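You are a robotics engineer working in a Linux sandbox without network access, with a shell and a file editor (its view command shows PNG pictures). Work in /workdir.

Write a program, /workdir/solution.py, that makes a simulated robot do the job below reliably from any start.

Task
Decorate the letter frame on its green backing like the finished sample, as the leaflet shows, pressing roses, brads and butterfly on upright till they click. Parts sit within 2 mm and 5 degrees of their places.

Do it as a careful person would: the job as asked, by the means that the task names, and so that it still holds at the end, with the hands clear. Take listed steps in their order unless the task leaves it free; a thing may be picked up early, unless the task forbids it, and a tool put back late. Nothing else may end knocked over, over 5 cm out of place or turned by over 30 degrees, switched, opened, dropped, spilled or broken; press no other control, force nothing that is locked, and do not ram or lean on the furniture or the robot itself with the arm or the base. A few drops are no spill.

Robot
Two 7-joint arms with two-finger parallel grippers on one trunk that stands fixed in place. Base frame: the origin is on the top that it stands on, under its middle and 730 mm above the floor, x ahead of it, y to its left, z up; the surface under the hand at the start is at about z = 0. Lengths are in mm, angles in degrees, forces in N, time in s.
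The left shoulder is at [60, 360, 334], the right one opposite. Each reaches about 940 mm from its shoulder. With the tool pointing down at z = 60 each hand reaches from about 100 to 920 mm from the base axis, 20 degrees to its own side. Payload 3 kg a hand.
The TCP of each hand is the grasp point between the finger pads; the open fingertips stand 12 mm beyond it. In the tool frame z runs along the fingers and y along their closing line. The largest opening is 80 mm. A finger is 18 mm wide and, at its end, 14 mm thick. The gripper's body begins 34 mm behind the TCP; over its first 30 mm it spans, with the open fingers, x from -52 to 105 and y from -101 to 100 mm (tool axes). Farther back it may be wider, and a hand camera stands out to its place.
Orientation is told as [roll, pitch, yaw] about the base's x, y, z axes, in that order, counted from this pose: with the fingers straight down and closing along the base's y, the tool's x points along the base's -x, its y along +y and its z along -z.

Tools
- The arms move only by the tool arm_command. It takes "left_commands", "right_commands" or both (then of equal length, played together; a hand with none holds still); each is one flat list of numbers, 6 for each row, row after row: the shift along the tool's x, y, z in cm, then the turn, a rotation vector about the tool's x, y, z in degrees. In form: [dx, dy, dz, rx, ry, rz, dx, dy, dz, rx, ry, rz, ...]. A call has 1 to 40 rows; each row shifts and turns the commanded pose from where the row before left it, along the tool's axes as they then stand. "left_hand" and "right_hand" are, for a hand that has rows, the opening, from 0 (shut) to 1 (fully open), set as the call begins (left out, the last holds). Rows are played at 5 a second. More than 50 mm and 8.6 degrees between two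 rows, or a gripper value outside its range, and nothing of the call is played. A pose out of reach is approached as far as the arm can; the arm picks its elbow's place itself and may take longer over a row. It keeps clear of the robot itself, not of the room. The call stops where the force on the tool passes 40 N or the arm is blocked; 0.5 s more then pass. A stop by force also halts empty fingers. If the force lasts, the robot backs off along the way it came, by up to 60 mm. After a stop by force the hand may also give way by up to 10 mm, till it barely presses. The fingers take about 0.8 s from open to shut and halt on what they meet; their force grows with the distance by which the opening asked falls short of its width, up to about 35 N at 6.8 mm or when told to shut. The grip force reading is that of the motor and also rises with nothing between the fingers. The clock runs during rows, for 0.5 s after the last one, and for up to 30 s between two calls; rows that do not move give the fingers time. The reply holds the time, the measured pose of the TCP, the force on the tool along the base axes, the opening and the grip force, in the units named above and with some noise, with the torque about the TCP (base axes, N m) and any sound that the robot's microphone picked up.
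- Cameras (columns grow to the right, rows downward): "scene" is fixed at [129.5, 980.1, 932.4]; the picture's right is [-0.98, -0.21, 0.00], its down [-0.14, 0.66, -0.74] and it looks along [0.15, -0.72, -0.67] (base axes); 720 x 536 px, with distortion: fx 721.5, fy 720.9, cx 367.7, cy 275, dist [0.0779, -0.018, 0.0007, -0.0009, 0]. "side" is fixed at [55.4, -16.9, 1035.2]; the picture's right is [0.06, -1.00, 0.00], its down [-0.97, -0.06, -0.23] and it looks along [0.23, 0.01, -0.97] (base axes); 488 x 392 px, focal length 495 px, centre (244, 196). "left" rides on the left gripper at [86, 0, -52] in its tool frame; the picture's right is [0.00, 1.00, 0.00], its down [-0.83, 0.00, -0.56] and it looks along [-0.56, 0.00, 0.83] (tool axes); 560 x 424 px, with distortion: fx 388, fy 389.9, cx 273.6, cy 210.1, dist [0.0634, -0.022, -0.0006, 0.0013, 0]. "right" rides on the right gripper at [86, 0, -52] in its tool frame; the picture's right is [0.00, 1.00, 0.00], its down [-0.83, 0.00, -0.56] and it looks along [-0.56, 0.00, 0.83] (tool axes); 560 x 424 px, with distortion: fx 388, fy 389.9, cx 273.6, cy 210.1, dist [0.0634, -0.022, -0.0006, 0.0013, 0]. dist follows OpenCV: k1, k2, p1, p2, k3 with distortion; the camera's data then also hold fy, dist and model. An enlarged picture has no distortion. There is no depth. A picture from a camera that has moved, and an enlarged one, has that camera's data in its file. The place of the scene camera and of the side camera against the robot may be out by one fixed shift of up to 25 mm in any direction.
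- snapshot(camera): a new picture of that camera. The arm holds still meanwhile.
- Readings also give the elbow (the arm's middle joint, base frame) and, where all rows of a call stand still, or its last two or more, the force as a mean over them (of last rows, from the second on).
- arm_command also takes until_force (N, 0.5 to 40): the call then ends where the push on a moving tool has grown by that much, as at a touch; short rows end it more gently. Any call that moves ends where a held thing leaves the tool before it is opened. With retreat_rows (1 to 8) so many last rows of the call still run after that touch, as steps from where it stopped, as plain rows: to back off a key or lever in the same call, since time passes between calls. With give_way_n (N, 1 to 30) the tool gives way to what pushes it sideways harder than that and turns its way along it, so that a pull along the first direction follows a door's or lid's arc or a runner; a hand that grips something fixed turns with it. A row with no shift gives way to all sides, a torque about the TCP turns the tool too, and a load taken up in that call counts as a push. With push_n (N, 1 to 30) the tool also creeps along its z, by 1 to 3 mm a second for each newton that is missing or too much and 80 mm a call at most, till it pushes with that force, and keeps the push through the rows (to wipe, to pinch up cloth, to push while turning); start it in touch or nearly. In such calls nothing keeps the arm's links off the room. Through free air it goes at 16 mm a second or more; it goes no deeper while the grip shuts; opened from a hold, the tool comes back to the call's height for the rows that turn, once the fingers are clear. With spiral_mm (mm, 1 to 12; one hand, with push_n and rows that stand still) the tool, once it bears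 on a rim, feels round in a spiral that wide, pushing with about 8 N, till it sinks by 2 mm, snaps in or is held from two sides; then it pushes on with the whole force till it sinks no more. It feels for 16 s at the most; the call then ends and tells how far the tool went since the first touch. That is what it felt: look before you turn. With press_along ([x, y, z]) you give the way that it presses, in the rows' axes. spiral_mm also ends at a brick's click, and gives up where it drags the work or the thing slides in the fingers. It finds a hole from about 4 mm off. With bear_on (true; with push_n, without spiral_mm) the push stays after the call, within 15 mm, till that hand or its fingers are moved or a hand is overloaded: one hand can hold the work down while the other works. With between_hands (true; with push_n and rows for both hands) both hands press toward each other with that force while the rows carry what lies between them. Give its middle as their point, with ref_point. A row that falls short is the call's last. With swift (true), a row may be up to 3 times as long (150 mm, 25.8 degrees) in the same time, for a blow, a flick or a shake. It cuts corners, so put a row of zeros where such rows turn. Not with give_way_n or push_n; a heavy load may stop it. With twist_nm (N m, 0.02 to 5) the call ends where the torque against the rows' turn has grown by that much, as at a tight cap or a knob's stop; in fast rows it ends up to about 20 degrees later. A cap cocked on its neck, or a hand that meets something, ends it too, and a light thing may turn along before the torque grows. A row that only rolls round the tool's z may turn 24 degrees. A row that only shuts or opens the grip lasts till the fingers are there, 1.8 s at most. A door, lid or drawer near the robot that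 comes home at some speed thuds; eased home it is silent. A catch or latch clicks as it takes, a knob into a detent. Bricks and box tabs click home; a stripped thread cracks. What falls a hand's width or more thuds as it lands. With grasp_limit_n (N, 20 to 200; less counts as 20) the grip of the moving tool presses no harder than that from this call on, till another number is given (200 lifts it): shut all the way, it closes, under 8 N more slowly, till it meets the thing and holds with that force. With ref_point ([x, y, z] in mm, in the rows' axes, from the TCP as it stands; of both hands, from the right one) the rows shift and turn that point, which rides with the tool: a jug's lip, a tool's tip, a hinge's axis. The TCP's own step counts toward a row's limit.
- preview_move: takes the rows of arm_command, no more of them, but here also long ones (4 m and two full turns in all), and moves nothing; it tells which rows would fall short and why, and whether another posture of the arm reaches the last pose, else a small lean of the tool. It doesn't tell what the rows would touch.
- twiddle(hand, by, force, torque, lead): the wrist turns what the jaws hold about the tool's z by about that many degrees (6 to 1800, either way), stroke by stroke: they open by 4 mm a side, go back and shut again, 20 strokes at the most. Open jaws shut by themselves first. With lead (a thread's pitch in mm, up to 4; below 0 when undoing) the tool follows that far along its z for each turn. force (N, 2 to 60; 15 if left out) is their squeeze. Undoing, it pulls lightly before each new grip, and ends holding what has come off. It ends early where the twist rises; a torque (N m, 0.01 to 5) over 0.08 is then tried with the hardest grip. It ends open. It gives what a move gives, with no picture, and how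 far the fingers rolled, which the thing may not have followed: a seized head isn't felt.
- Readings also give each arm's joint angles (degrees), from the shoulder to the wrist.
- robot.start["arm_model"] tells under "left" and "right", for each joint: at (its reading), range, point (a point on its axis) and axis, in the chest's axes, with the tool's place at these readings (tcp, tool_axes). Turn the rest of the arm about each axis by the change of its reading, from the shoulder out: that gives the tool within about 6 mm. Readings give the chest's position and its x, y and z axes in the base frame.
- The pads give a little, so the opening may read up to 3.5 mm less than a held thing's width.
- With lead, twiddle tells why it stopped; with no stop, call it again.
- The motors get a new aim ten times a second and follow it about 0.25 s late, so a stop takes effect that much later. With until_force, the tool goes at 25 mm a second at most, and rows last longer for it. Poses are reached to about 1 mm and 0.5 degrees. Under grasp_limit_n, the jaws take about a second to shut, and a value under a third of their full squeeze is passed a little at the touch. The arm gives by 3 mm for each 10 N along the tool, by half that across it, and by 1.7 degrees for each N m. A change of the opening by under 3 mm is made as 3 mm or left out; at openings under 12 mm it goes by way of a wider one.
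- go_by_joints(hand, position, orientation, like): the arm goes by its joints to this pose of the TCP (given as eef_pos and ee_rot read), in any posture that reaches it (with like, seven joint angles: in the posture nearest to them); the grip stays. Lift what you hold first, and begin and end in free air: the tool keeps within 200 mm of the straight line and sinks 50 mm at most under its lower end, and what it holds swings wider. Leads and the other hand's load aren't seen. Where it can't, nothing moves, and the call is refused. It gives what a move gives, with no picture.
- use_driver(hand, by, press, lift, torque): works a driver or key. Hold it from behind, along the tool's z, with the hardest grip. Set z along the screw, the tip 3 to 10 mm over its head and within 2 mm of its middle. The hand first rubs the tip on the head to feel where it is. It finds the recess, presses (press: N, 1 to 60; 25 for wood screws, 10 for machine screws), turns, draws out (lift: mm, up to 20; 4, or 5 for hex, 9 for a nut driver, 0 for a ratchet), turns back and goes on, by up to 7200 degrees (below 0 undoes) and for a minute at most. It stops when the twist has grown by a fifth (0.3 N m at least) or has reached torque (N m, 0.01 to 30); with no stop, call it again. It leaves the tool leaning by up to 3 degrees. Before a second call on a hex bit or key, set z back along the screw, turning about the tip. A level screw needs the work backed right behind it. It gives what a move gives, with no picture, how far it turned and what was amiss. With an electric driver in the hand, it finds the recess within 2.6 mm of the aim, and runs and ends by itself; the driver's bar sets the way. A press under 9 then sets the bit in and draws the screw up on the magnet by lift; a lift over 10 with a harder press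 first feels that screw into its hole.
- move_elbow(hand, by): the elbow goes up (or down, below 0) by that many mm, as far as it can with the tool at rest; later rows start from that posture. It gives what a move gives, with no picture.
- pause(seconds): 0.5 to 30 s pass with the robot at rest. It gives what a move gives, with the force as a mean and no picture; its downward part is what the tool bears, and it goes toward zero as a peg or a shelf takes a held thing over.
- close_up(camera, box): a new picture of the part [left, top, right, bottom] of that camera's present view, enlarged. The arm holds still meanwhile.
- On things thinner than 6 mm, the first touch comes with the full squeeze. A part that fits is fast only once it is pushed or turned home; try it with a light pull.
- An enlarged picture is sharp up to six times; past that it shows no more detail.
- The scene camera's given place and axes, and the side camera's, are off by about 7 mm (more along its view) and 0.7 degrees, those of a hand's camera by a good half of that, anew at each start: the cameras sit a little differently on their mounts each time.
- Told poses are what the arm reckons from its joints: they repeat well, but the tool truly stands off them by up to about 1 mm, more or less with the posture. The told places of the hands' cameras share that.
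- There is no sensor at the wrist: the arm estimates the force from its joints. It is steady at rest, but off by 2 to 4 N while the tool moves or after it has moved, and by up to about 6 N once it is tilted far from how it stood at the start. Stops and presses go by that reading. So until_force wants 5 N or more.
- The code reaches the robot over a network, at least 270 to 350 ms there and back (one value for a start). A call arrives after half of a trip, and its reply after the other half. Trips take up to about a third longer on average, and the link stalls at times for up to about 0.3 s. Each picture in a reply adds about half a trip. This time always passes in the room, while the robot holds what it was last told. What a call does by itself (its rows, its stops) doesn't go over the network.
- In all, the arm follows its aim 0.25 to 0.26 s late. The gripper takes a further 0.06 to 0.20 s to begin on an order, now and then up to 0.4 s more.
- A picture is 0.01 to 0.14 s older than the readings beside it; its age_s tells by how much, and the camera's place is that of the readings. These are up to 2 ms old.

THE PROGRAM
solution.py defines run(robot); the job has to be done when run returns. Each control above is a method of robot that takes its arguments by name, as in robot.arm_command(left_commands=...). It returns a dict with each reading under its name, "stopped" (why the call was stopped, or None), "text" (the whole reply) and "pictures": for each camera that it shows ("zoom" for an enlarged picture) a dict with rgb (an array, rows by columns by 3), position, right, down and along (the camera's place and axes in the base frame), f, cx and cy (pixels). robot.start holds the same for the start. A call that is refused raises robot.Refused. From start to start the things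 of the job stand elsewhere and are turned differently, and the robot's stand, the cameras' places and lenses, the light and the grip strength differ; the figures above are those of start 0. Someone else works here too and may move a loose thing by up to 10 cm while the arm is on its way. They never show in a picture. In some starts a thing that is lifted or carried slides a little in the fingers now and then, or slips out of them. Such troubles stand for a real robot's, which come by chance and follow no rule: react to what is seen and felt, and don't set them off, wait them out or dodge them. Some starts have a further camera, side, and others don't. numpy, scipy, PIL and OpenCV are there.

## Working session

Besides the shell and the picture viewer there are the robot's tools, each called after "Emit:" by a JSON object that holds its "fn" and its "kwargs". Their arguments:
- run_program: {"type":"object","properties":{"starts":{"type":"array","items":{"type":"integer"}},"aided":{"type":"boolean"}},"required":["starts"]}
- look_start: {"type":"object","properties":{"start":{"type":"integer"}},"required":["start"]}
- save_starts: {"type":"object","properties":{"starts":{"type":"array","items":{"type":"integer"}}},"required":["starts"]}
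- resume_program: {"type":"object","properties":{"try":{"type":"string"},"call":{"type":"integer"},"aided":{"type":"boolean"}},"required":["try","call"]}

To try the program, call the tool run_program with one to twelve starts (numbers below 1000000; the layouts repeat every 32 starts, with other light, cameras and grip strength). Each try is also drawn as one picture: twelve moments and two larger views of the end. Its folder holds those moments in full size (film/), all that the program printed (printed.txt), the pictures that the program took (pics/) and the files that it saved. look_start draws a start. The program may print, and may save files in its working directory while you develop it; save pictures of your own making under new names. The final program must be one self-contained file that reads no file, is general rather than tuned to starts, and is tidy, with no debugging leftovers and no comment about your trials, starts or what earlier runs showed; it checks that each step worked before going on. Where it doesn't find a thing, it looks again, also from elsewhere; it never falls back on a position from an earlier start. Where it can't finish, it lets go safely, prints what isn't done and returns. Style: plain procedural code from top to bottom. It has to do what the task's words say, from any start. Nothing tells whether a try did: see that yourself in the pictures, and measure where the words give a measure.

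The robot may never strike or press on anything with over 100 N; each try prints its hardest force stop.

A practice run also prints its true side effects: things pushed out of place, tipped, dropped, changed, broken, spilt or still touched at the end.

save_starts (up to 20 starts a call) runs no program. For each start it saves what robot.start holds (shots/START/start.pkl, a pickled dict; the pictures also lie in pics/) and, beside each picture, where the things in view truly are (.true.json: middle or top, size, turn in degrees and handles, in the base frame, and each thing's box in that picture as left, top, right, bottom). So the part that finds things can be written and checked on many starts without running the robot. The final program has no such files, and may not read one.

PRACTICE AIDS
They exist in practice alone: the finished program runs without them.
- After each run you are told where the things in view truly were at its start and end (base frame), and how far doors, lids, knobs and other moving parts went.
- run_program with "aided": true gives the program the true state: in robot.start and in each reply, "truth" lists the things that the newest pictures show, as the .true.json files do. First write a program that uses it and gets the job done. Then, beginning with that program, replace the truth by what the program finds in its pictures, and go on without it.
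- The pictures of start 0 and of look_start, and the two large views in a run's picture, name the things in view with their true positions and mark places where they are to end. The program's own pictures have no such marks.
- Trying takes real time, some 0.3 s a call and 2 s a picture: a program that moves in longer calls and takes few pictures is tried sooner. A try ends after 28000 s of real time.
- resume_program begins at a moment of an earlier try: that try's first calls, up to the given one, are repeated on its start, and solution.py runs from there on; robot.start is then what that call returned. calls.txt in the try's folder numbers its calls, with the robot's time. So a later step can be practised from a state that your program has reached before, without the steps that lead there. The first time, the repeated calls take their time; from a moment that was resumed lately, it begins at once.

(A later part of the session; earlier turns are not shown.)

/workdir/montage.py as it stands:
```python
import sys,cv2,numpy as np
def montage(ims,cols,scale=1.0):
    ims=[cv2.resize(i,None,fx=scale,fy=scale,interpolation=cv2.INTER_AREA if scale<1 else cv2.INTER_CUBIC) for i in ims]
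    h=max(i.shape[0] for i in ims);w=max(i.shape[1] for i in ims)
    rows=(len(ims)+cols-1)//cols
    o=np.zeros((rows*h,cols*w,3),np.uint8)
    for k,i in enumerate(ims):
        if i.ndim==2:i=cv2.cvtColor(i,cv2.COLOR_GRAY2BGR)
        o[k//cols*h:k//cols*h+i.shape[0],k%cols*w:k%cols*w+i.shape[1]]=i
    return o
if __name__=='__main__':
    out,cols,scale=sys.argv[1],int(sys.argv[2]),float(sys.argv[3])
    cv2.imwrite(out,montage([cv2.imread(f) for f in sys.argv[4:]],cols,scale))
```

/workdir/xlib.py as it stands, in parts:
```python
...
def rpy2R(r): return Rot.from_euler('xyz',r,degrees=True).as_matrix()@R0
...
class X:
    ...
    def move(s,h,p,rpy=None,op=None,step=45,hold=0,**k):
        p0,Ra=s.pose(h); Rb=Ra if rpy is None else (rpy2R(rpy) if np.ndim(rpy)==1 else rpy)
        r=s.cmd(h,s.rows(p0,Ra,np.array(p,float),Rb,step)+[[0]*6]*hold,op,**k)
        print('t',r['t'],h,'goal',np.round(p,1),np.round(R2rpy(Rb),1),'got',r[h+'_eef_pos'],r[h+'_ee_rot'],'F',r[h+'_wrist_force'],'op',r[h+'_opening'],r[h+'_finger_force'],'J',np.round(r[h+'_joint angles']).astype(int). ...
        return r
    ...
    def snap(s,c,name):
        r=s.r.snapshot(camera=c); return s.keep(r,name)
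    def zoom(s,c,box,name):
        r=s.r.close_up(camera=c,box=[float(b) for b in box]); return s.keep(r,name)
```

View /workdir/v/a.png

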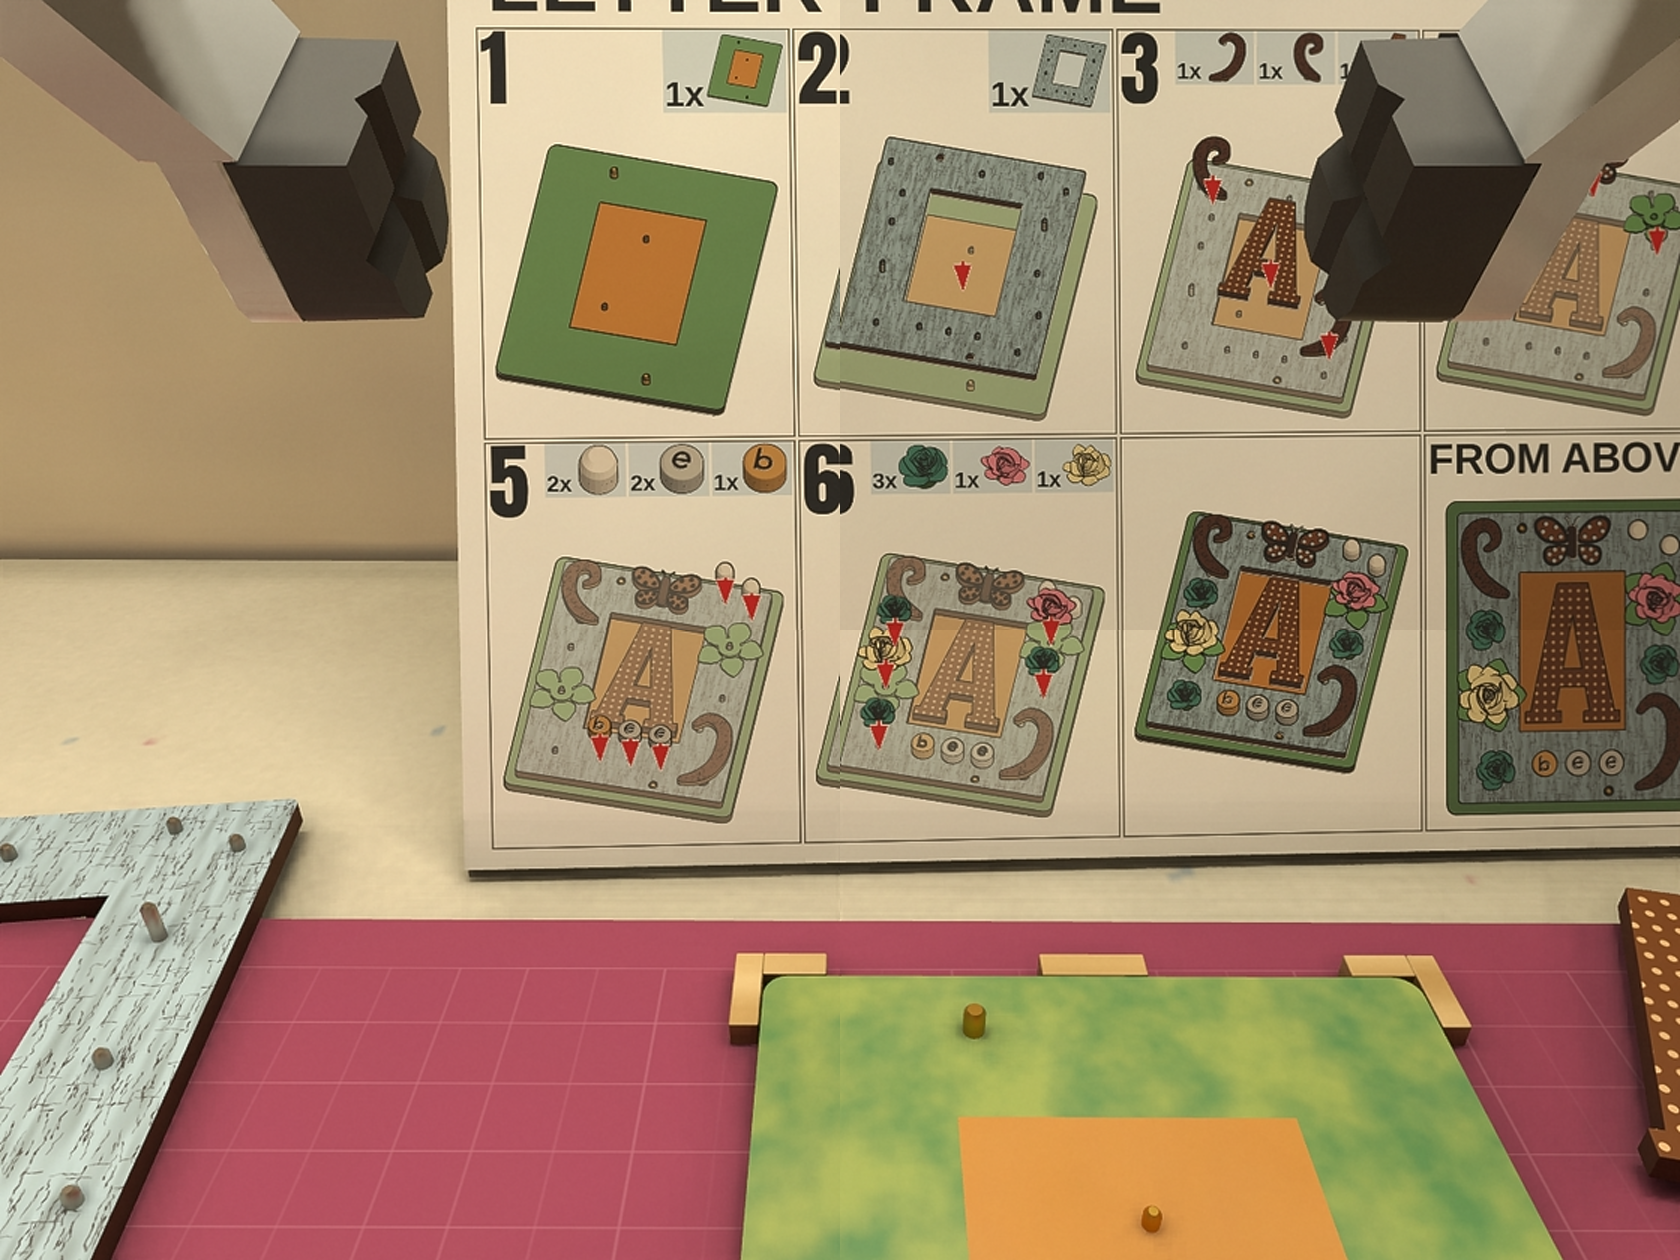

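View /workdir/v/b.png

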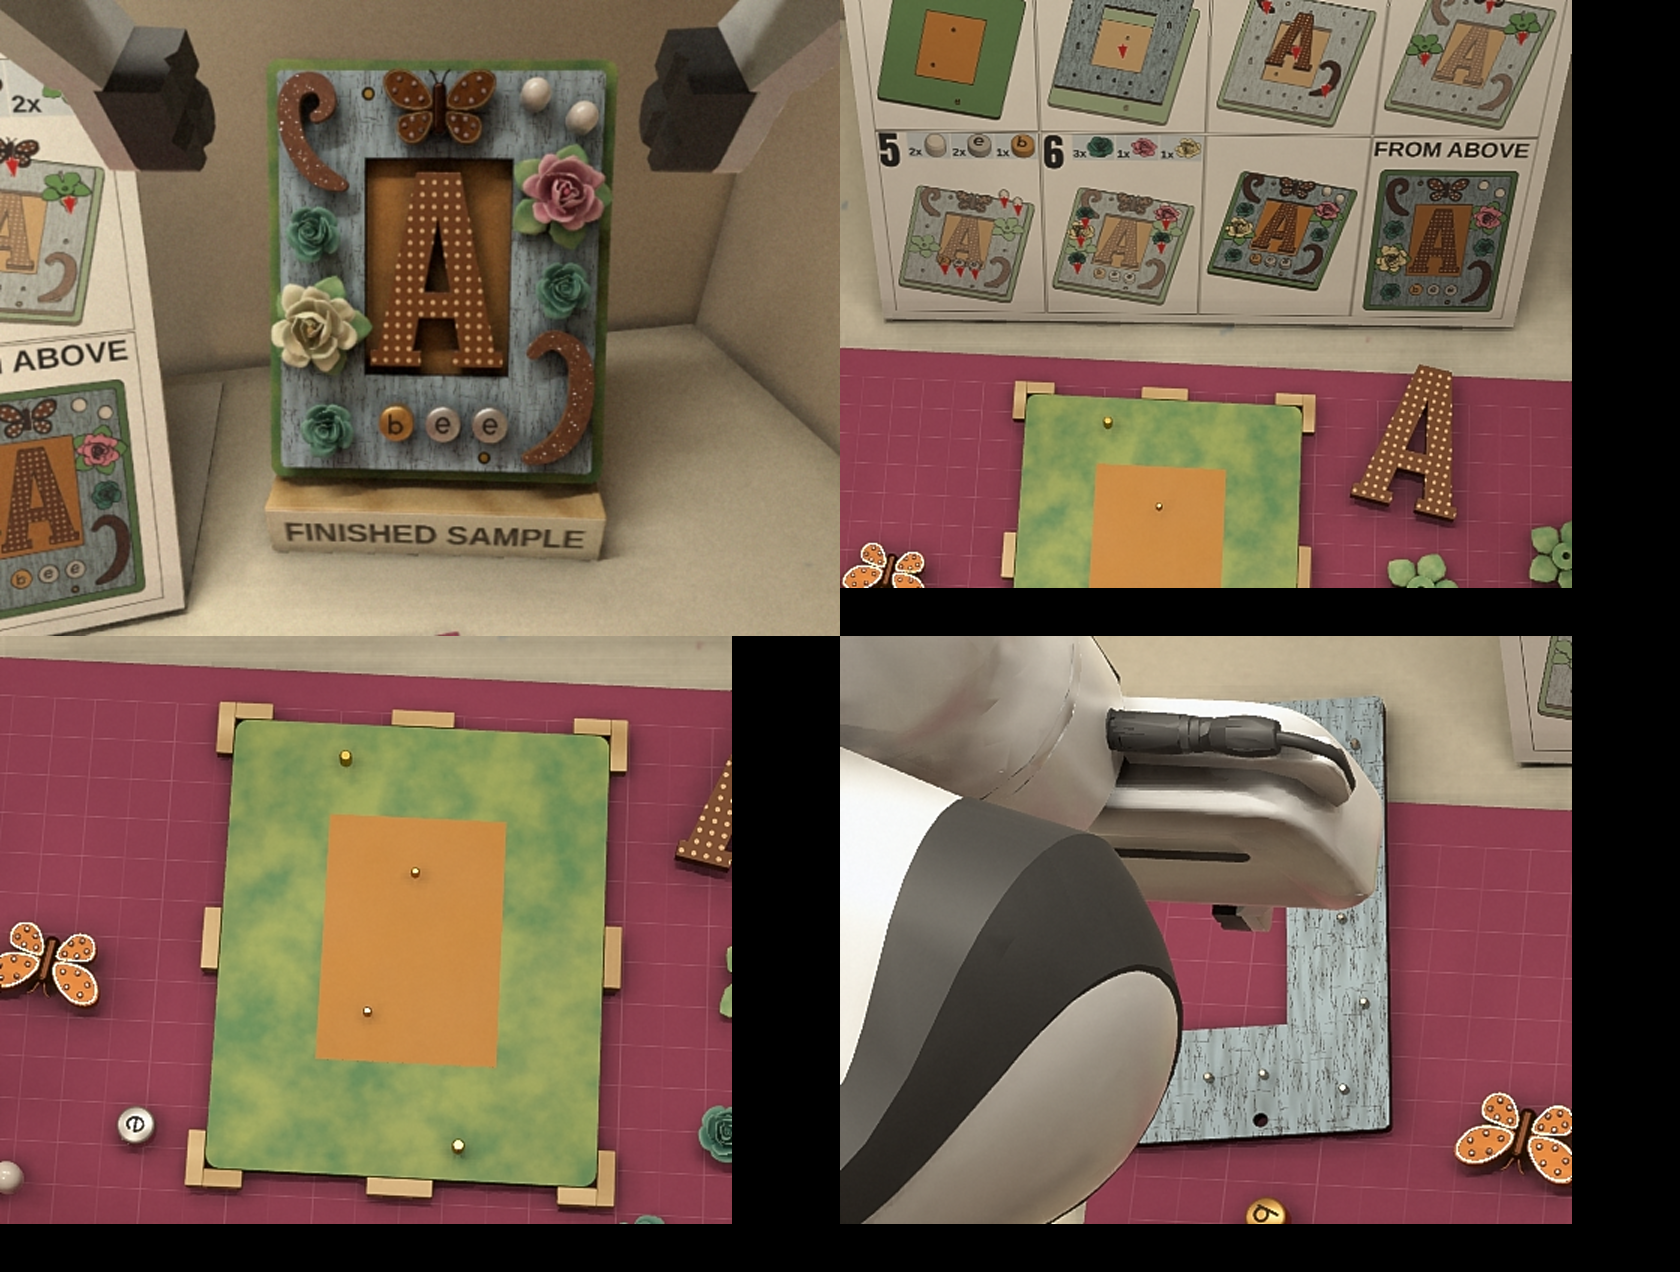

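```bash
cd /workdir
cat >> xlib.py <<'E'
CAMP=np.array([86.,0,-52]); CAMR=np.array([[0,1,0],[-0.8265,0,-0.563],[-0.563,0,0.8265]])
def lookpose(target,rpy,dist):
    R=rpy2R(rpy); return np.array(target,float)-R@(CAMP+dist*CAMR[2])
def proj(d,P):
    q=(np.atleast_2d(P)-d['position'])@np.array([d['right'],d['down'],d['along']]).T
    u=q[:,:2]/q[:,2:]
    if 'dist' in d:
        k1,k2,p1,p2,k3=d['dist']; r2=(u**2).sum(1); a,b=u.T; g=1+k1*r2+k2*r2**2+k3*r2**3
        u=np.c_[a*g+2*p1*a*b+p2*(r2+2*a*a), b*g+p1*(r2+2*b*b)+2*p2*a*b]
    return u*[d['f'],d.get('fy',d['f'])]+[d['cx'],d['cy']]
def zoom_at(x,h,base,P,size,name):
    uv=proj(base,P)[0]; dist=(np.array(P)-base['position'])@base['along']; w=max(size/dist*base['f']/2,35); W=w*560/420
    c=np.clip(uv,[W,w],[560-W,424-w]) if w<210 else np.array([280,212.])
    W=min(W,280);w=min(w,212)
    return x.zoom(h,[c[0]-W,c[1]-w,c[0]+W,c[1]+w],name)
E
cat > run2.py <<'E'
def run(robot):
    x=X(robot)
    print(robot.start.get('truth'))
    B=[335,-5,15]
    for h,park in(('left',[350,380,330]),('right',[380,-380,330])):
        sg=1 if h=='left' else -1
        for i,(rpy,d) in enumerate([([0,0,0],260),([0,30,0],300),([0,0,-50*sg],240),([0,0,50*sg],240),([0,10,-90*sg],240),([20,15,0],240),([-20,15,0],240),([0,0,0],180)]):
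            x.move(h,lookpose(B,rpy,d),rpy,hold=2); x.snap(h,f'cal_{h}_{i}')
        if h=='left':
            F=[427,317,15]
            for i,(rpy,d) in enumerate([([0,30,0],300),([0,0,0],260),([0,0,-70],260),([0,0,60],260)]):
                x.move(h,lookpose(F,rpy,d),rpy,hold=2); b=x.snap(h,f'frame_{i}')
                for k,bx in enumerate([[60,20,300,200],[260,20,500,200],[60,170,300,350],[260,170,500,350]]): x.zoom(h,bx,f'frame_{i}_{k}')
            for n,P,sz in (('butterfly',[333,165,13],60),('b',[292,273,12],30),('e',[258,118,12],30),('pearl',[231,176,14],30)):
                for i,(rpy,d) in enumerate([([0,33,0],200),([0,0,0],170),([0,0,-80],170)]):
                    x.move(h,lookpose(P,rpy,d),rpy,hold=2); b=x.snap(h,f'{n}_{i}'); zoom_at(x,h,b,P,sz,f'{n}_{i}z')
        else:
            for n,P,sz in (('letter',[441,-170,13],110),('long',[442,-316,11],75),('collar',[339,-172,10],60),('cream',[343,-358,16],45),('pink',[275,-325,16],45),('teal',[268,-154,15],35)):
                for i,(rpy,d) in enumerate([([0,33,0],220),([0,0,0],180),([0,0,70],180)]):
                    x.move(h,lookpose(P,rpy,d),rpy,hold=2); b=x.snap(h,f'{n}_{i}'); zoom_at(x,h,b,P,sz,f'{n}_{i}z')
        x.move(h,park,[0,0,0])
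    print(x.last.get('truth'))
E
cat xlib.py run2.py > solution.py
```

```text
(no output)
```

Emit:
{"fn": "run_program", "kwargs": {"starts": [0], "aided": true}}

```text
start 0: the program ran to its end; ended at 196 s after 148 calls; force stops 0; side effects: none; picture: runs/004_start0/film.png
truly, at the start (base frame, mm): crackled frame middle [427.0, 317.0, 17.0], turned -83.0 degrees; dotted letter middle [441.0, -170.0, 13.0], turned -102.0 degrees; curled swirl middle [195.0, -358.0, 8.0], turned 145.0 degrees; long swirl middle [442.0, -316.0, 11.0], turned 174.0 degrees; leaf collar middle [339.0, -172.0, 10.0], turned 120.0 degrees; leaf collar middle [365.0, -266.0, 10.0], turned -165.0 degrees; cream frame rose middle [343.0, -358.0, 16.0], turned 39.0 degrees; pink frame rose middle [275.0, -325.0, 16.0], turned -90.0 degrees; teal frame rose middle [213.0, -116.0, 15.0], turned 84.0 degrees; teal frame rose middle [268.0, -154.0, 15.0], turned -15.0 degrees; teal frame rose middle [157.0, -256.0, 9.0], turned 135.0 degrees; bronze butterfly middle [333.0, 165.0, 13.0], turned 80.0 degrees; brass letter brad middle [292.0, 273.0, 12.0], turned 157.0 degrees; steel letter brad middle [258.0, 118.0, 12.0], turned 174.0 degrees; steel letter brad middle [160.0, 29.0, 6.0], turned -63.0 degrees; pearl brad middle [231.0, 176.0, 14.0], turned -19.0 degrees
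truly, at the end (base frame, mm): crackled frame middle [427.0, 317.0, 17.0], turned -83.0 degrees; dotted letter middle [441.0, -170.0, 13.0], turned -102.0 degrees; curled swirl middle [195.0, -358.0, 8.0], turned 145.0 degrees; long swirl middle [442.0, -316.0, 11.0], turned 174.0 degrees; leaf collar middle [339.0, -172.0, 10.0], turned 120.0 degrees; leaf collar middle [365.0, -266.0, 10.0], turned -165.0 degrees; cream frame rose middle [343.0, -358.0, 16.0], turned 39.0 degrees; pink frame rose middle [275.0, -325.0, 16.0], turned -90.0 degrees; teal frame rose middle [213.0, -116.0, 15.0], turned 84.0 degrees; teal frame rose middle [268.0, -154.0, 15.0], turned -15.0 degrees; teal frame rose middle [157.0, -256.0, 9.0], turned 135.0 degrees; bronze butterfly middle [333.0, 165.0, 13.0], turned 80.0 degrees; brass letter brad middle [292.0, 273.0, 12.0], turned 157.0 degrees; steel letter brad middle [258.0, 118.0, 12.0], turned 174.0 degrees; steel letter brad middle [160.0, 29.0, 6.0], turned -63.0 degrees; pearl brad middle [231.0, 176.0, 14.0], turned -19.0 degrees
0, 111.5] [0.0, 0.0, 69.9] F [-0.7, 1.0, -1.2] op 80.0 0.3 J [-18, -65, 89, 170, 84, 66, -77]
t 195.9 right goal [ 380 -380  330] [0. 0. 0.] got [379.8, -380.5, 330.8] [0.3, -0.1, 0.0] F [-0.8, 0.4, -0.6] op 80.0 0.0 J [-60, -62, 46, 154, 41, 82, -41]
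[{'name': 'crackled frame', 'centre': [427.0, 317.0, 17.0], 'size': [164.0, 204.0, 21.0], 'yaw': -83.0, 'tilt': 0, 'foot_top_z': [6.0, 27.0]}, {'name': 'dotted letter', 'centre': [441.0, -170.0, 13.0], 'size': [68.0, 98.0, 14.0], 'yaw': -102.0, 'tilt': 0, 'foot_top_z': [6.0, 20.0]}, {'name': 'curled swirl', 'centre': [195.0, -358.0, 8.0], 'size': [34.0, 56.0, 10.0], 'yaw': 145.0, 'tilt': 11, 'foot_top_z': [-3.0, 19.0]}, {'name': 'long swirl', 'centre': [442.0, -316.0, 11.0], 'size': [35.0, 69.0, 10.0], 'yaw': 174.0, 'tilt': 0, 'foot_top_z': [6.0, 16.0]}, {'name': 'leaf collar', 'centre': [339.0, -172.0, 10.0], 'size': [49.0, 51.0, 8.0], 'yaw': 120.0, 'tilt': 0, 'foot_top_z': [6.0, 14.0]}, {'name': 'leaf collar', 'centre': [365.0, -266.0, 10.0], 'size': [49.0, 51.0, 8.0], 'yaw': -165.0, 'tilt': 0, 'foot_top_z': [6.0, 14.0]}, {'name': 'cream frame rose', 'centre': [343.0, -358.0, 16.0], 'size': [36.0, 36.0, 21.0], 'yaw': 39.0, 'tilt': 0, 'foot_top_z': [6.0, 27.0]}, {'name': 'pink frame rose', 'centre': [275.0, -325.0, 16.0], 'size': [32.0, 32.0, 19.0], 'yaw': -90.0, 'tilt': 0, 'foot_top_z': [6.0, 25.0]}, {'name': 'teal frame rose', 'centre': [213.0, -116.0, 15.0], 'size': [24.0, 24.0, 17.0], 'yaw': 84.0, 'tilt': 0, 'foot_top_z': [6.0, 23.0]}, {'name': 'teal frame rose', 'centre': [268.0, -154.0, 15.0], 'size': [24.0, 24.0, 17.0], 'yaw': -15.0, 'tilt': 0, 'foot_top_z': [6.0, 23.0]}, {'name': 'teal frame rose', 'centre': [157.0, -256.0, 9.0], 'size': [24.0, 24.0, 17.0], 'yaw': 135.0, 'tilt': 0, 'foot_top_z': [0.0, 17.0]}, {'name': 'bronze butterfly', 'centre': [333.0, 165.0, 13.0], 'size': [55.0, 34.0, 14.0], 'yaw': 80.0, 'tilt': 0, 'foot_top_z': [6.0, 21.0]}, {'name': 'brass letter brad', 'centre': [292.0, 273.0, 12.0], 'size': [18.0, 18.0, 11.0], 'yaw': 157.0, 'tilt': 0, 'foot_top_z':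 [6.0, 17.0]}, {'name': 'steel letter brad', 'centre': [258.0, 118.0, 12.0], 'size': [18.0, 18.0, 11.0], 'yaw': 174.0, 'tilt': 0, 'foot_top_z': [6.0, 17.0]}, {'name': 'steel letter brad', 'centre': [160.0, 29.0, 6.0], 'size': [18.0, 18.0, 11.0], 'yaw': -63.0, 'tilt': 0, 'foot_top_z': [0.0, 11.0]}, {'name': 'pearl brad', 'centre': [231.0, 176.0, 14.0], 'size': [14.0, 14.0, 15.0], 'yaw': -19.0, 'tilt': 0, 'foot_top_z': [6.0, 21.0]}]
```

```bash
cd /workdir; d=runs/004_start0; grep -v '^\[' $d/printed.txt | awk '{print}' | cut -c1-200 | sed 's/ op 80.0 [0-9.]*//' | sed -n '1,9p;24,60p'; python3 montage.py v/a.png 6 0.6 $d/{butterfly,b,e,pearl,letter,long,collar,cream,pink,teal}_{0,1,2}z.png
```

```text
t 2.7 left goal [274.6  -5.  177.9] [0. 0. 0.] got [274.5, -5.6, 177.9] [0.0, 0.0, 0.0] F [0.7, -0.4, 0.5] J [32, -6, 29, 151, 5, 34, 56]
t 5.3 left goal [361.2  -5.  226.1] [ 0. 30.  0.] got [361.9, -5.1, 226.5] [-0.1, 29.8, 0.0] F [-0.5, -2.0, 0.9] J [24, 8, 19, 124, 19, 71, 34]
t 8.7 left goal [303.4  32.6 161.4] [  0.   0. -50.] got [302.5, 32.8, 161.6] [-0.2, 0.4, -50.0] F [-0.4, -1.6, 1.1] J [30, -6, 24, 154, 5, 32, 0]
t 13.0 left goal [303.4 -42.6 161.4] [ 0.  0. 50.] got [304.1, -42.9, 161.8] [-0.2, -0.2, 49.9] F [-0.6, 0.4, 1.3] J [30, 4, 28, 143, -4, 33, 112]
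t 18.4 left goal [335.   18.  167.7] [  0.  10. -90.] got [334.4, 18.3, 167.4] [0.0, 9.8, -89.9] F [-0.9, -2.0, 1.0] J [22, 1, 30, 143, -10, 44, -30]
t 22.4 left goal [323.1 -55.1 160.6] [20. 15.  0.] got [322.9, -55.5, 160.2] [20.1, 15.3, -0.1] F [-0.2, -0.3, 0.6] J [34, 20, 25, 119, -7, 68, 60]
t 25.4 left goal [323.1  45.1 160.6] [-20.  15.  -0.] got [323.5, 45.3, 160.3] [-20.0, 14.9, 0.1] F [0.8, -1.8, 1.1] J [21, -4, 24, 153, 48, 36, 7]
t 27.9 left goal [319.7  -5.  111.8] [0. 0. 0.] got [319.6, -4.6, 112.0] [-0.2, -0.1, 0.1] F [-0.8, -1.8, 2.7] J [30, 9, 23, 148, -8, 24, 61]
t 31.5 left goal [453.2 317.  226.1] [ 0. 30.  0.] got [454.4, 316.1, 227.0] [-0.1, 29.9, -0.1] F [-0.1, -2.6, 0.1] J [2, 0, 3, 132, 3, 77, 4]
t 94.1 left goal [229.3 185.6 102.5] [  0.   0. -80.] got [229.8, 177.5, 103.0] [-0.3, 2.8, -25.9] F [-0.7, -1.1, 2.3] J [-11, -75, 92, 174, 89, 77, -30]
t 96.3 left goal [350 380 330] [0. 0. 0.] got [233.2, 180.2, 107.0] [-0.3, 2.7, -25.2] F [-1.3, -0.8, 1.7] J [-12, -81, 92, 174, 90, 84, -30]
t 99.8 right goal [274.6  -5.  177.9] [0. 0. 0.] got [274.6, -4.7, 177.8] [0.0, 0.0, 0.0] F [0.5, -1.5, -1.7] J [25, -8, 35, 153, 8, 34, 53]
t 102.3 right goal [361.2  -5.  226.1] [ 0. 30.  0.] got [361.4, -5.9, 225.7] [0.0, 30.2, 0.2] F [-0.9, -2.2, -0.3] J [19, 7, 24, 125, 18, 72, 34]
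t 105.7 right goal [303.4 -42.6 161.4] [ 0.  0. 50.] got [303.6, -42.6, 161.4] [-0.2, -0.2, 49.7] F [2.3, -0.7, 0.0] J [24, -8, 29, 156, 7, 30, -2]
t 110.1 right goal [303.4  32.6 161.4] [  0.   0. -50.] got [303.7, 33.3, 161.8] [0.1, 0.0, -49.8] F [0.8, 0.0, 0.7] J [22, 3, 35, 144, -3, 33, 110]
t 115.5 right goal [335.  -28.  167.7] [-0. 10. 90.] got [335.0, -28.4, 167.1] [-0.1, 10.2, 90.1] F [0.4, 0.3, 0.6] J [17, 0, 35, 144, -9, 44, -31]
t 119.8 right goal [323.1 -55.1 160.6] [20. 15.  0.] got [322.5, -54.4, 160.3] [20.1, 15.0, -0.3] F [0.2, 0.5, -1.6] J [15, -6, 30, 154, 50, 37, 6]
t 122.8 right goal [323.1  45.1 160.6] [-20.  15.  -0.] got [323.9, 45.4, 160.6] [-20.0, 15.1, 0.2] F [2.1, -2.2, 0.6] J [23, 20, 35, 120, -10, 68, 62]
t 125.4 right goal [319.7  -5.  111.8] [0. 0. 0.] got [318.7, -4.8, 111.8] [0.2, 0.0, -0.1] F [-1.5, -2.1, -1.2] J [18, 9, 33, 149, -12, 24, 62]
t 128.3 right goal [ 480.  -170.   142.5] [ 0. 33.  0.] got [479.7, -170.4, 142.5] [0.0, 32.9, 0.1] F [-0.5, -1.6, -1.2] J [-4, 21, 25, 121, 3, 70, 20]
t 131.6 right goal [ 425.7 -170.   109.8] [0. 0. 0.] got [426.3, -169.8, 110.3] [0.1, 0.0, -0.2] F [-0.8, 0.5, -0.9] J [1, 5, 26, 154, -5, 22, 31]
t 135.8 right goal [ 435.8 -184.4  109.8] [ 0.  0. 70.] got [435.7, -184.2, 109.4] [0.3, 0.1, 70.1] F [-0.6, -1.2, -0.2] J [-6, 5, 30, 153, -7, 22, -40]
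t 140.2 right goal [ 481.  -316.   140.5] [ 0. 33.  0.] got [480.7, -315.8, 140.7] [-0.2, 32.7, 0.1] F [-1.3, -0.9, 0.4] J [-13, 16, 18, 128, -2, 70, 7]
t 143.4 right goal [ 426.7 -316.   107.8] [0. 0. 0.] got [427.2, -316.0, 107.9] [0.1, 0.3, -0.3] F [-0.3, -1.8, 0.0] J [-13, -1, 20, 162, 1, 19, 6]
t 147.6 right goal [ 436.8 -330.4  107.8] [ 0.  0. 70.] got [436.9, -330.4, 108.1] [-0.2, 0.1, 70.1] F [1.8, -0.7, -0.2] J [-13, 0, 17, 160, -1, 19, -65]
t 151.9 right goal [ 378.  -172.   139.5] [ 0. 33.  0.] got [377.9, -171.7, 139.7] [0.2, 33.0, 0.1] F [1.0, -2.2, 0.6] J [-1, 7, 26, 141, 12, 63, 17]
t 155.2 right goal [ 323.7 -172.   106.8] [0. 0. 0.] got [323.2, -172.0, 107.0] [-0.1, 0.1, 0.2] F [-0.5, -0.2, 0.0] J [6, -8, 34, 169, 15, 18, 25]
t 159.3 right goal [ 333.8 -186.4  106.8] [ 0.  0. 70.] got [333.8, -186.6, 107.0] [-0.1, 0.0, 69.7] F [-0.3, 1.5, -0.5] J [13, -7, 22, 170, 9, 17, -43]
t 163.6 right goal [ 382.  -358.   145.5] [ 0. 33.  0.] got [382.5, -359.0, 145.0] [0.2, 33.0, 0.3] F [-0.6, 0.6, -1.5] J [-8, 1, 9, 147, 0, 65, 0]
t 168.3 right goal [ 327.7 -358.   112.8] [0. 0. 0.] got [327.9, -357.5, 112.6] [-0.3, 0.2, 0.0] F [0.7, 1.0, -0.1] J [-53, -40, 78, 174, 70, 42, -44]
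t 172.5 right goal [ 337.8 -372.4  112.8] [ 0.  0. 70.] got [337.1, -372.5, 113.1] [0.0, -0.2, 70.0] F [-1.3, 0.3, -1.7] J [-52, -28, 69, 174, 59, 31, -111]
t 176.8 right goal [ 314.  -325.   145.5] [ 0. 33.  0.] got [314.4, -324.9, 145.4] [-0.2, 32.9, 0.0] F [1.9, -2.7, -1.6] J [-70, -46, 83, 156, 43, 80, -31]
t 179.5 right goal [ 259.7 -325.   112.8] [0. 0. 0.] got [280.5, -325.0, 125.2] [0.2, 12.3, -0.1] F [1.1, 0.2, 1.6] J [-47, -60, 78, 174, 67, 71, -37]
t 181.6 right goal [ 269.8 -339.4  112.8] [ 0.  0. 70.] got [280.3, -325.0, 125.0] [0.1, 12.4, 0.9] F [1.1, 0.8, 0.5] J [-47, -62, 79, 174, 68, 73, -38]
t 184.7 right goal [ 307.  -154.   144.5] [ 0. 33.  0.] got [306.8, -154.0, 144.6] [0.3, 32.8, 0.3] F [0.8, -3.2, -1.1] J [-56, -53, 89, 146, 58, 92, -15]
t 188.0 right goal [ 252.7 -154.   111.8] [0. 0. 0.] got [252.5, -154.8, 111.3] [-0.1, -0.1, 0.0] F [-0.2, 1.4, 0.5] J [-15, -68, 90, 170, 85, 69, -4]
t 192.1 right goal [ 262.8 -168.4  111.8] [ 0.  0. 70.] got [262.5, -168.0, 111.5] [0.0, 0.0, 69.9] F [-0.7, 1.0, -1.2] J [-18, -65, 89, 170, 84, 66, -77]
t 195.9 right goal [ 380 -380  330] [0. 0. 0.] got [379.8, -380.5, 330.8] [0.3, -0.1, 0.0] F [-0.8, 0.4, -0.6] J [-60, -62, 46, 154, 41, 82, -41]
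```

View /workdir/v/a.png

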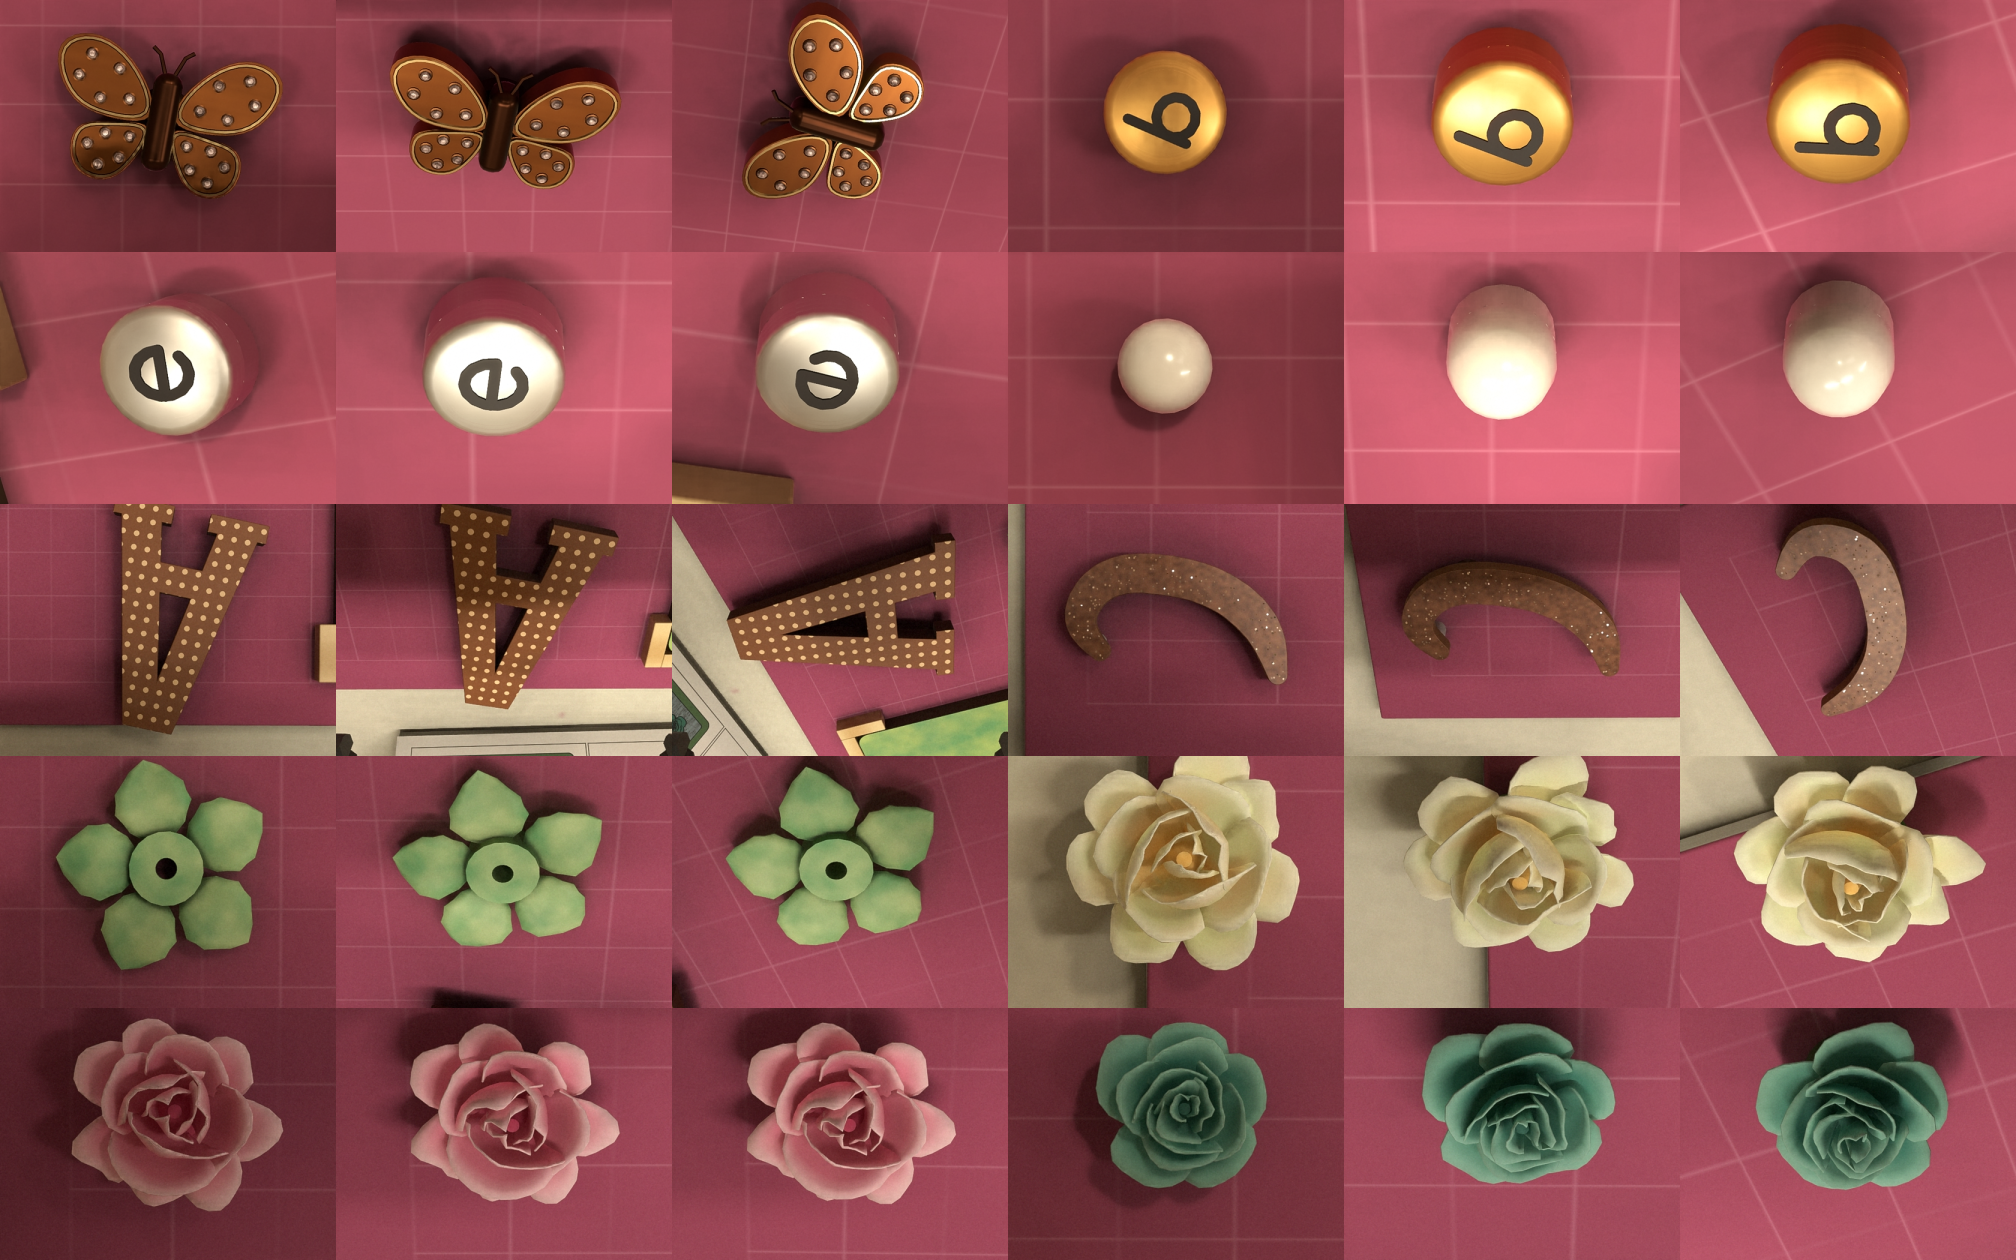

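```bash
cd /workdir; cat > an1.py <<'E'
from xlib import *
from scipy.optimize import least_squares
from scipy.ndimage import map_coordinates
def undist(d,uv):
    uv=np.atleast_2d(uv).astype(float)
    K=np.array([[d['f'],0,d['cx']],[0,d.get('fy',d['f']),d['cy']],[0,0,1]])
    return cv2.undistortPointsIter(uv[:,None],K,np.array(d.get('dist',np.zeros(5)),float),None,None,(3,30,1e-9))[:,0]
def orange(d):
    im=d['rgb'].astype(np.float32)+3
    o=np.log(im[...,0]/im[...,1]); b=np.log(im[...,1]/im[...,2])
    m=((o>0.2)&(b>0.45)).astype(np.uint8)
    m=cv2.morphologyEx(m,cv2.MORPH_OPEN,np.ones((5,5)))
    cs,_=cv2.findContours(m,0,1); c=max(cs,key=cv2.contourArea)
    q=cv2.approxPolyDP(cv2.convexHull(c),8,True)[:,0].astype(float)
    assert len(q)==4,len(q)
    g=(im[...,0]-im[...,1])
    L=[];pts=[]
    for i in range(4):
        a,b_=q[i],q[(i+1)%4]; t=(b_-a)/np.linalg.norm(b_-a); n=np.array([-t[1],t[0]])
        s=np.linspace(.08,.92,40); k=np.arange(-5,5.01,.25)
        P=a+s[:,None,None]*(b_-a)+k[None,:,None]*n
        v=map_coordinates(g,[P[...,1],P[...,0]],order=1)
        dv=np.abs(np.diff(v,axis=1)); dv=np.maximum(dv-0.3*dv.max(1,keepdims=True),0); off=(dv*(k[1:]+k[:-1])/2).sum(1)/dv.sum(1)
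        e=undist(d,a+s[:,None]*(b_-a)+off[:,None]*n); pts.append(e)
        vx,vy,x0,y0=cv2.fitLine(e.astype(np.float32),cv2.DIST_HUBER,0.001,1e-5,1e-5)[:,0]
        L.append(np.array([-vy,vx,vy*x0-vx*y0],float))
    C=np.array([np.cross(L[i-1],L[i]) for i in range(4)]); return C[:,:2]/C[:,2:]
def axes(d): return np.array([d['right'],d['down'],d['along']])
if __name__=='__main__':
  for h in('left','right'):
    D=[pickle.load(open(f'runs/004_start0/cal_{h}_{i}.pkl','rb')) for i in range(8)]
    Cs=[]
    for d in D:
        C=orange(d); r=np.c_[C,np.ones(4)]@axes(d); P=d['position']+r*((14-d['position'][2])/r[:,2:]); c=P.mean(0)
        o=np.argsort(np.arctan2(P[:,1]-c[1],P[:,0]-c[0])); Cs.append(C[o]); 
        print(np.round(c,2),np.round(np.linalg.norm(P[o]-np.roll(P[o],1,0),axis=1),2))
    def res(p,idx):
        out=[]
        c,s=np.cos(p[9]),np.sin(p[9]); L=np.array([[-1,-1],[1,-1],[1,1],[-1,1]])*p[10:12]/2
        P=np.c_[L@np.array([[c,s],[-s,c]])+p[6:8],np.full(4,p[8])]
        for i in idx:
            d=D[i];A=axes(d); q=((P-d['position'])@A.T-p[:3])@Rot.from_rotvec(p[3:6],degrees=True).as_matrix()
            out.append((q[:,:2]/q[:,2:]-Cs[i])*q[:,2:])
        return np.ravel(out)
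    for idx in (range(8),[0,1,2,3],[1,2,3,7],[0,4,5,6],[1,3,4,7]):
        r=least_squares(res,[0,0,0,0,0,0,335,-5,14,0,108,78],args=(idx,))
        print(h,np.round(r.x,2),'rms',np.sqrt(np.mean(r.fun**2)).round(3))
        if len(idx)==8: print(np.round(r.fun.reshape(8,4,2).mean(1),2).tolist())
E
python3 an1.py
```

```text
[351.12  -6.81  14.  ] [ 81.38 116.25  81.52 117.08]
[351.45  -7.56  14.  ] [ 82.24 117.56  82.08 117.41]
[350.22  -4.15  14.  ] [ 81.35 116.11  81.39 115.91]
[353.34  -8.24  14.  ] [ 81.09 116.1   81.15 116.11]
[351.32  -2.24  14.  ] [ 81.26 116.3   81.34 116.19]
[350.3   -6.91  14.  ] [ 81.02 115.99  81.11 115.83]
[352.    -7.35  14.  ] [ 81.88 117.03  81.96 116.91]
[350.54  -6.65  14.  ] [ 80.26 114.89  80.38 114.84]
left [ 6.9000e-01  2.8300e+00 -7.1300e+00  1.0000e-01  3.6000e-01 -7.0000e-01
  3.5415e+02 -4.5300e+00  1.4160e+01  1.0000e-02  1.2015e+02  8.4080e+01] rms 0.157
[[-0.25, -0.15], [0.17, 0.06], [-0.1, -0.06], [-0.1, 0.06], [0.02, 0.06], [0.14, 0.19], [0.01, -0.17], [0.1, 0.01]]
left [-4.6000e-01  3.3300e+00 -8.5000e+00  1.6000e-01  5.8000e-01 -9.0000e-01
  3.5425e+02 -4.5200e+00  1.4550e+01  2.0000e-02  1.2060e+02  8.4390e+01] rms 0.131
left [ 3.3000e-01  2.8400e+00 -7.2600e+00  9.0000e-02  4.0000e-01 -4.4000e-01
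  3.5415e+02 -4.8100e+00  1.4260e+01  1.0000e-02  1.2018e+02  8.4100e+01] rms 0.098
left [ 1.5900e+00  3.0300e+00 -1.1210e+01  1.5000e-01  1.9000e-01 -8.3000e-01
  3.5448e+02 -4.3700e+00  1.4070e+01  1.0000e-02  1.2207e+02  8.5440e+01] rms 0.158
left [ 5.9000e-01  2.6500e+00 -7.0600e+00  6.0000e-02  3.9000e-01 -6.5000e-01
  3.5411e+02 -4.5800e+00  1.4090e+01  1.0000e-02  1.2020e+02  8.4050e+01] rms 0.113
[347.11  -3.86  14.  ] [ 80.71 115.12  80.68 114.86]
[348.79  -4.06  14.  ] [ 82.14 116.77  81.69 116.99]
[349.27  -8.64  14.  ] [ 80.27 114.83  80.19 114.79]
[349.14   0.97  14.  ] [ 80.39 114.88  80.35 114.53]
[353.28  -9.31  14.  ] [ 80.39 115.42  80.8  115.39]
[348.04  -3.74  14.  ] [ 81.   115.59  80.78 115.44]
[348.31  -4.08  14.  ] [ 81.03 115.57  81.08 115.45]
[347.17  -3.49  14.  ] [ 79.4  113.63  79.36 112.85]
right [-1.2100e+00  4.0600e+00 -5.6200e+00 -1.4000e-01  2.7000e-01 -6.0000e-02
  3.5402e+02 -3.7900e+00  1.2950e+01  0.0000e+00  1.1968e+02  8.3780e+01] rms 0.12
[[-0.09, -0.07], [-0.05, -0.04], [0.06, 0.06], [0.04, 0.09], [-0.07, 0.03], [0.1, 0.08], [0.12, -0.04], [-0.1, -0.12]]
right [-7.7000e-01  4.4000e+00 -5.8100e+00 -8.0000e-02  1.9000e-01  1.0000e-02
  3.5405e+02 -3.7600e+00  1.2940e+01  0.0000e+00  1.1974e+02  8.3850e+01] rms 0.104
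right [-1.2400e+00  3.5100e+00 -5.0900e+00 -2.3000e-01  2.9000e-01 -5.0000e-02
  3.5404e+02 -3.7200e+00  1.2620e+01  0.0000e+00  1.1965e+02  8.3720e+01] rms 0.125
right [-7.2000e-01  4.2500e+00 -7.0200e+00 -1.0000e-01  1.6000e-01  1.0000e-02
  3.5405e+02 -3.8600e+00  1.3020e+01 -0.0000e+00  1.2026e+02  8.4200e+01] rms 0.09
right [-1.3400e+00  3.6600e+00 -5.3000e+00 -2.0000e-01  2.9000e-01  2.0000e-02
  3.5400e+02 -3.8200e+00  1.2700e+01  0.0000e+00  1.1968e+02  8.3730e+01] rms 0.131
```

```bash
cd /workdir; cat > an2.py <<'E'
from an1 import *
from montage import montage
CAL={'left':[.69,2.83,-7.0,.10,.36,-.70],'right':[-1.21,4.06,-5.9,-.14,.27,-.06]}
def load(f,h,cal=None):
    d=pickle.load(open(f,'rb')); p=(cal or CAL)[h]; A=axes(d); d['position']=d['position']+np.array(p[:3])@A
    A=Rot.from_rotvec(p[3:6],degrees=True).as_matrix().T@A; d['right'],d['down'],d['along']=A; return d
def ortho(d,c,yaw,w,h,res,z):
    "image: up = +X of part frame (yaw), left = +Y"
    u,v=np.meshgrid((np.arange(int(w/res))-(int(w/res)-1)/2)*res,(np.arange(int(h/res))-(int(h/res)-1)/2)*res)
    a=np.radians(yaw); X=-v;Y=-u
    P=np.stack([c[0]+np.cos(a)*X-np.sin(a)*Y,c[1]+np.sin(a)*X+np.cos(a)*Y,0*X+z],-1)
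    uv=proj(d,P.reshape(-1,3)).reshape(*X.shape,2).astype(np.float32)
    return cv2.remap(d['rgb'],uv[...,0],uv[...,1],cv2.INTER_CUBIC)[...,::-1].copy()
def ray(d,uv): 
    r=np.c_[undist(d,uv),np.ones(len(np.atleast_2d(uv)))]@axes(d); return r/np.linalg.norm(r,axis=1,keepdims=True)
def hit(d,uv,z):
    r=ray(d,uv); return d['position']+r*((z-d['position'][2])/r[:,2:])
def grid(im,res,step=10):
    im=im.copy();h,w=im.shape[:2];o=im.copy()
    for k in range(-30,31):
        x=int(round((w-1)/2+k*step/res));y=int(round((h-1)/2+k*step/res)); col=(0,255,255) if k==0 else (255,255,255)
        cv2.line(o,(x,0),(x,h),col,1);cv2.line(o,(0,y),(w,y),col,1)
        cv2.putText(im,str(k*step),(x+1,10),0,.35,(0,255,255),1);cv2.putText(im,str(-k*step),(0,y-1),0,.35,(0,255,255),1)
    return cv2.addWeighted(im,.75,o,.25,0)
if __name__=='__main__':
    R='runs/004_start0/'
    ims=[]
    for i in (0,1):
        acc=0;n=0
        for k in range(4):
            o=ortho(load(R+f'frame_{i}_{k}.pkl','left'),(427,317),-83+90,190,230,.25,14).astype(float); m=(o.sum(2,keepdims=True)>0); m=cv2.erode(m.astype(np.uint8),np.ones((7,7)))[...,None]; acc=acc+o*m;n=n+m
        ims.append(grid((acc/np.maximum(n,1)).astype(np.uint8),.25))
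    cv2.imwrite('v/a.png',montage(ims,2))
E
python3 an2.py
```

```text
(no output)
```

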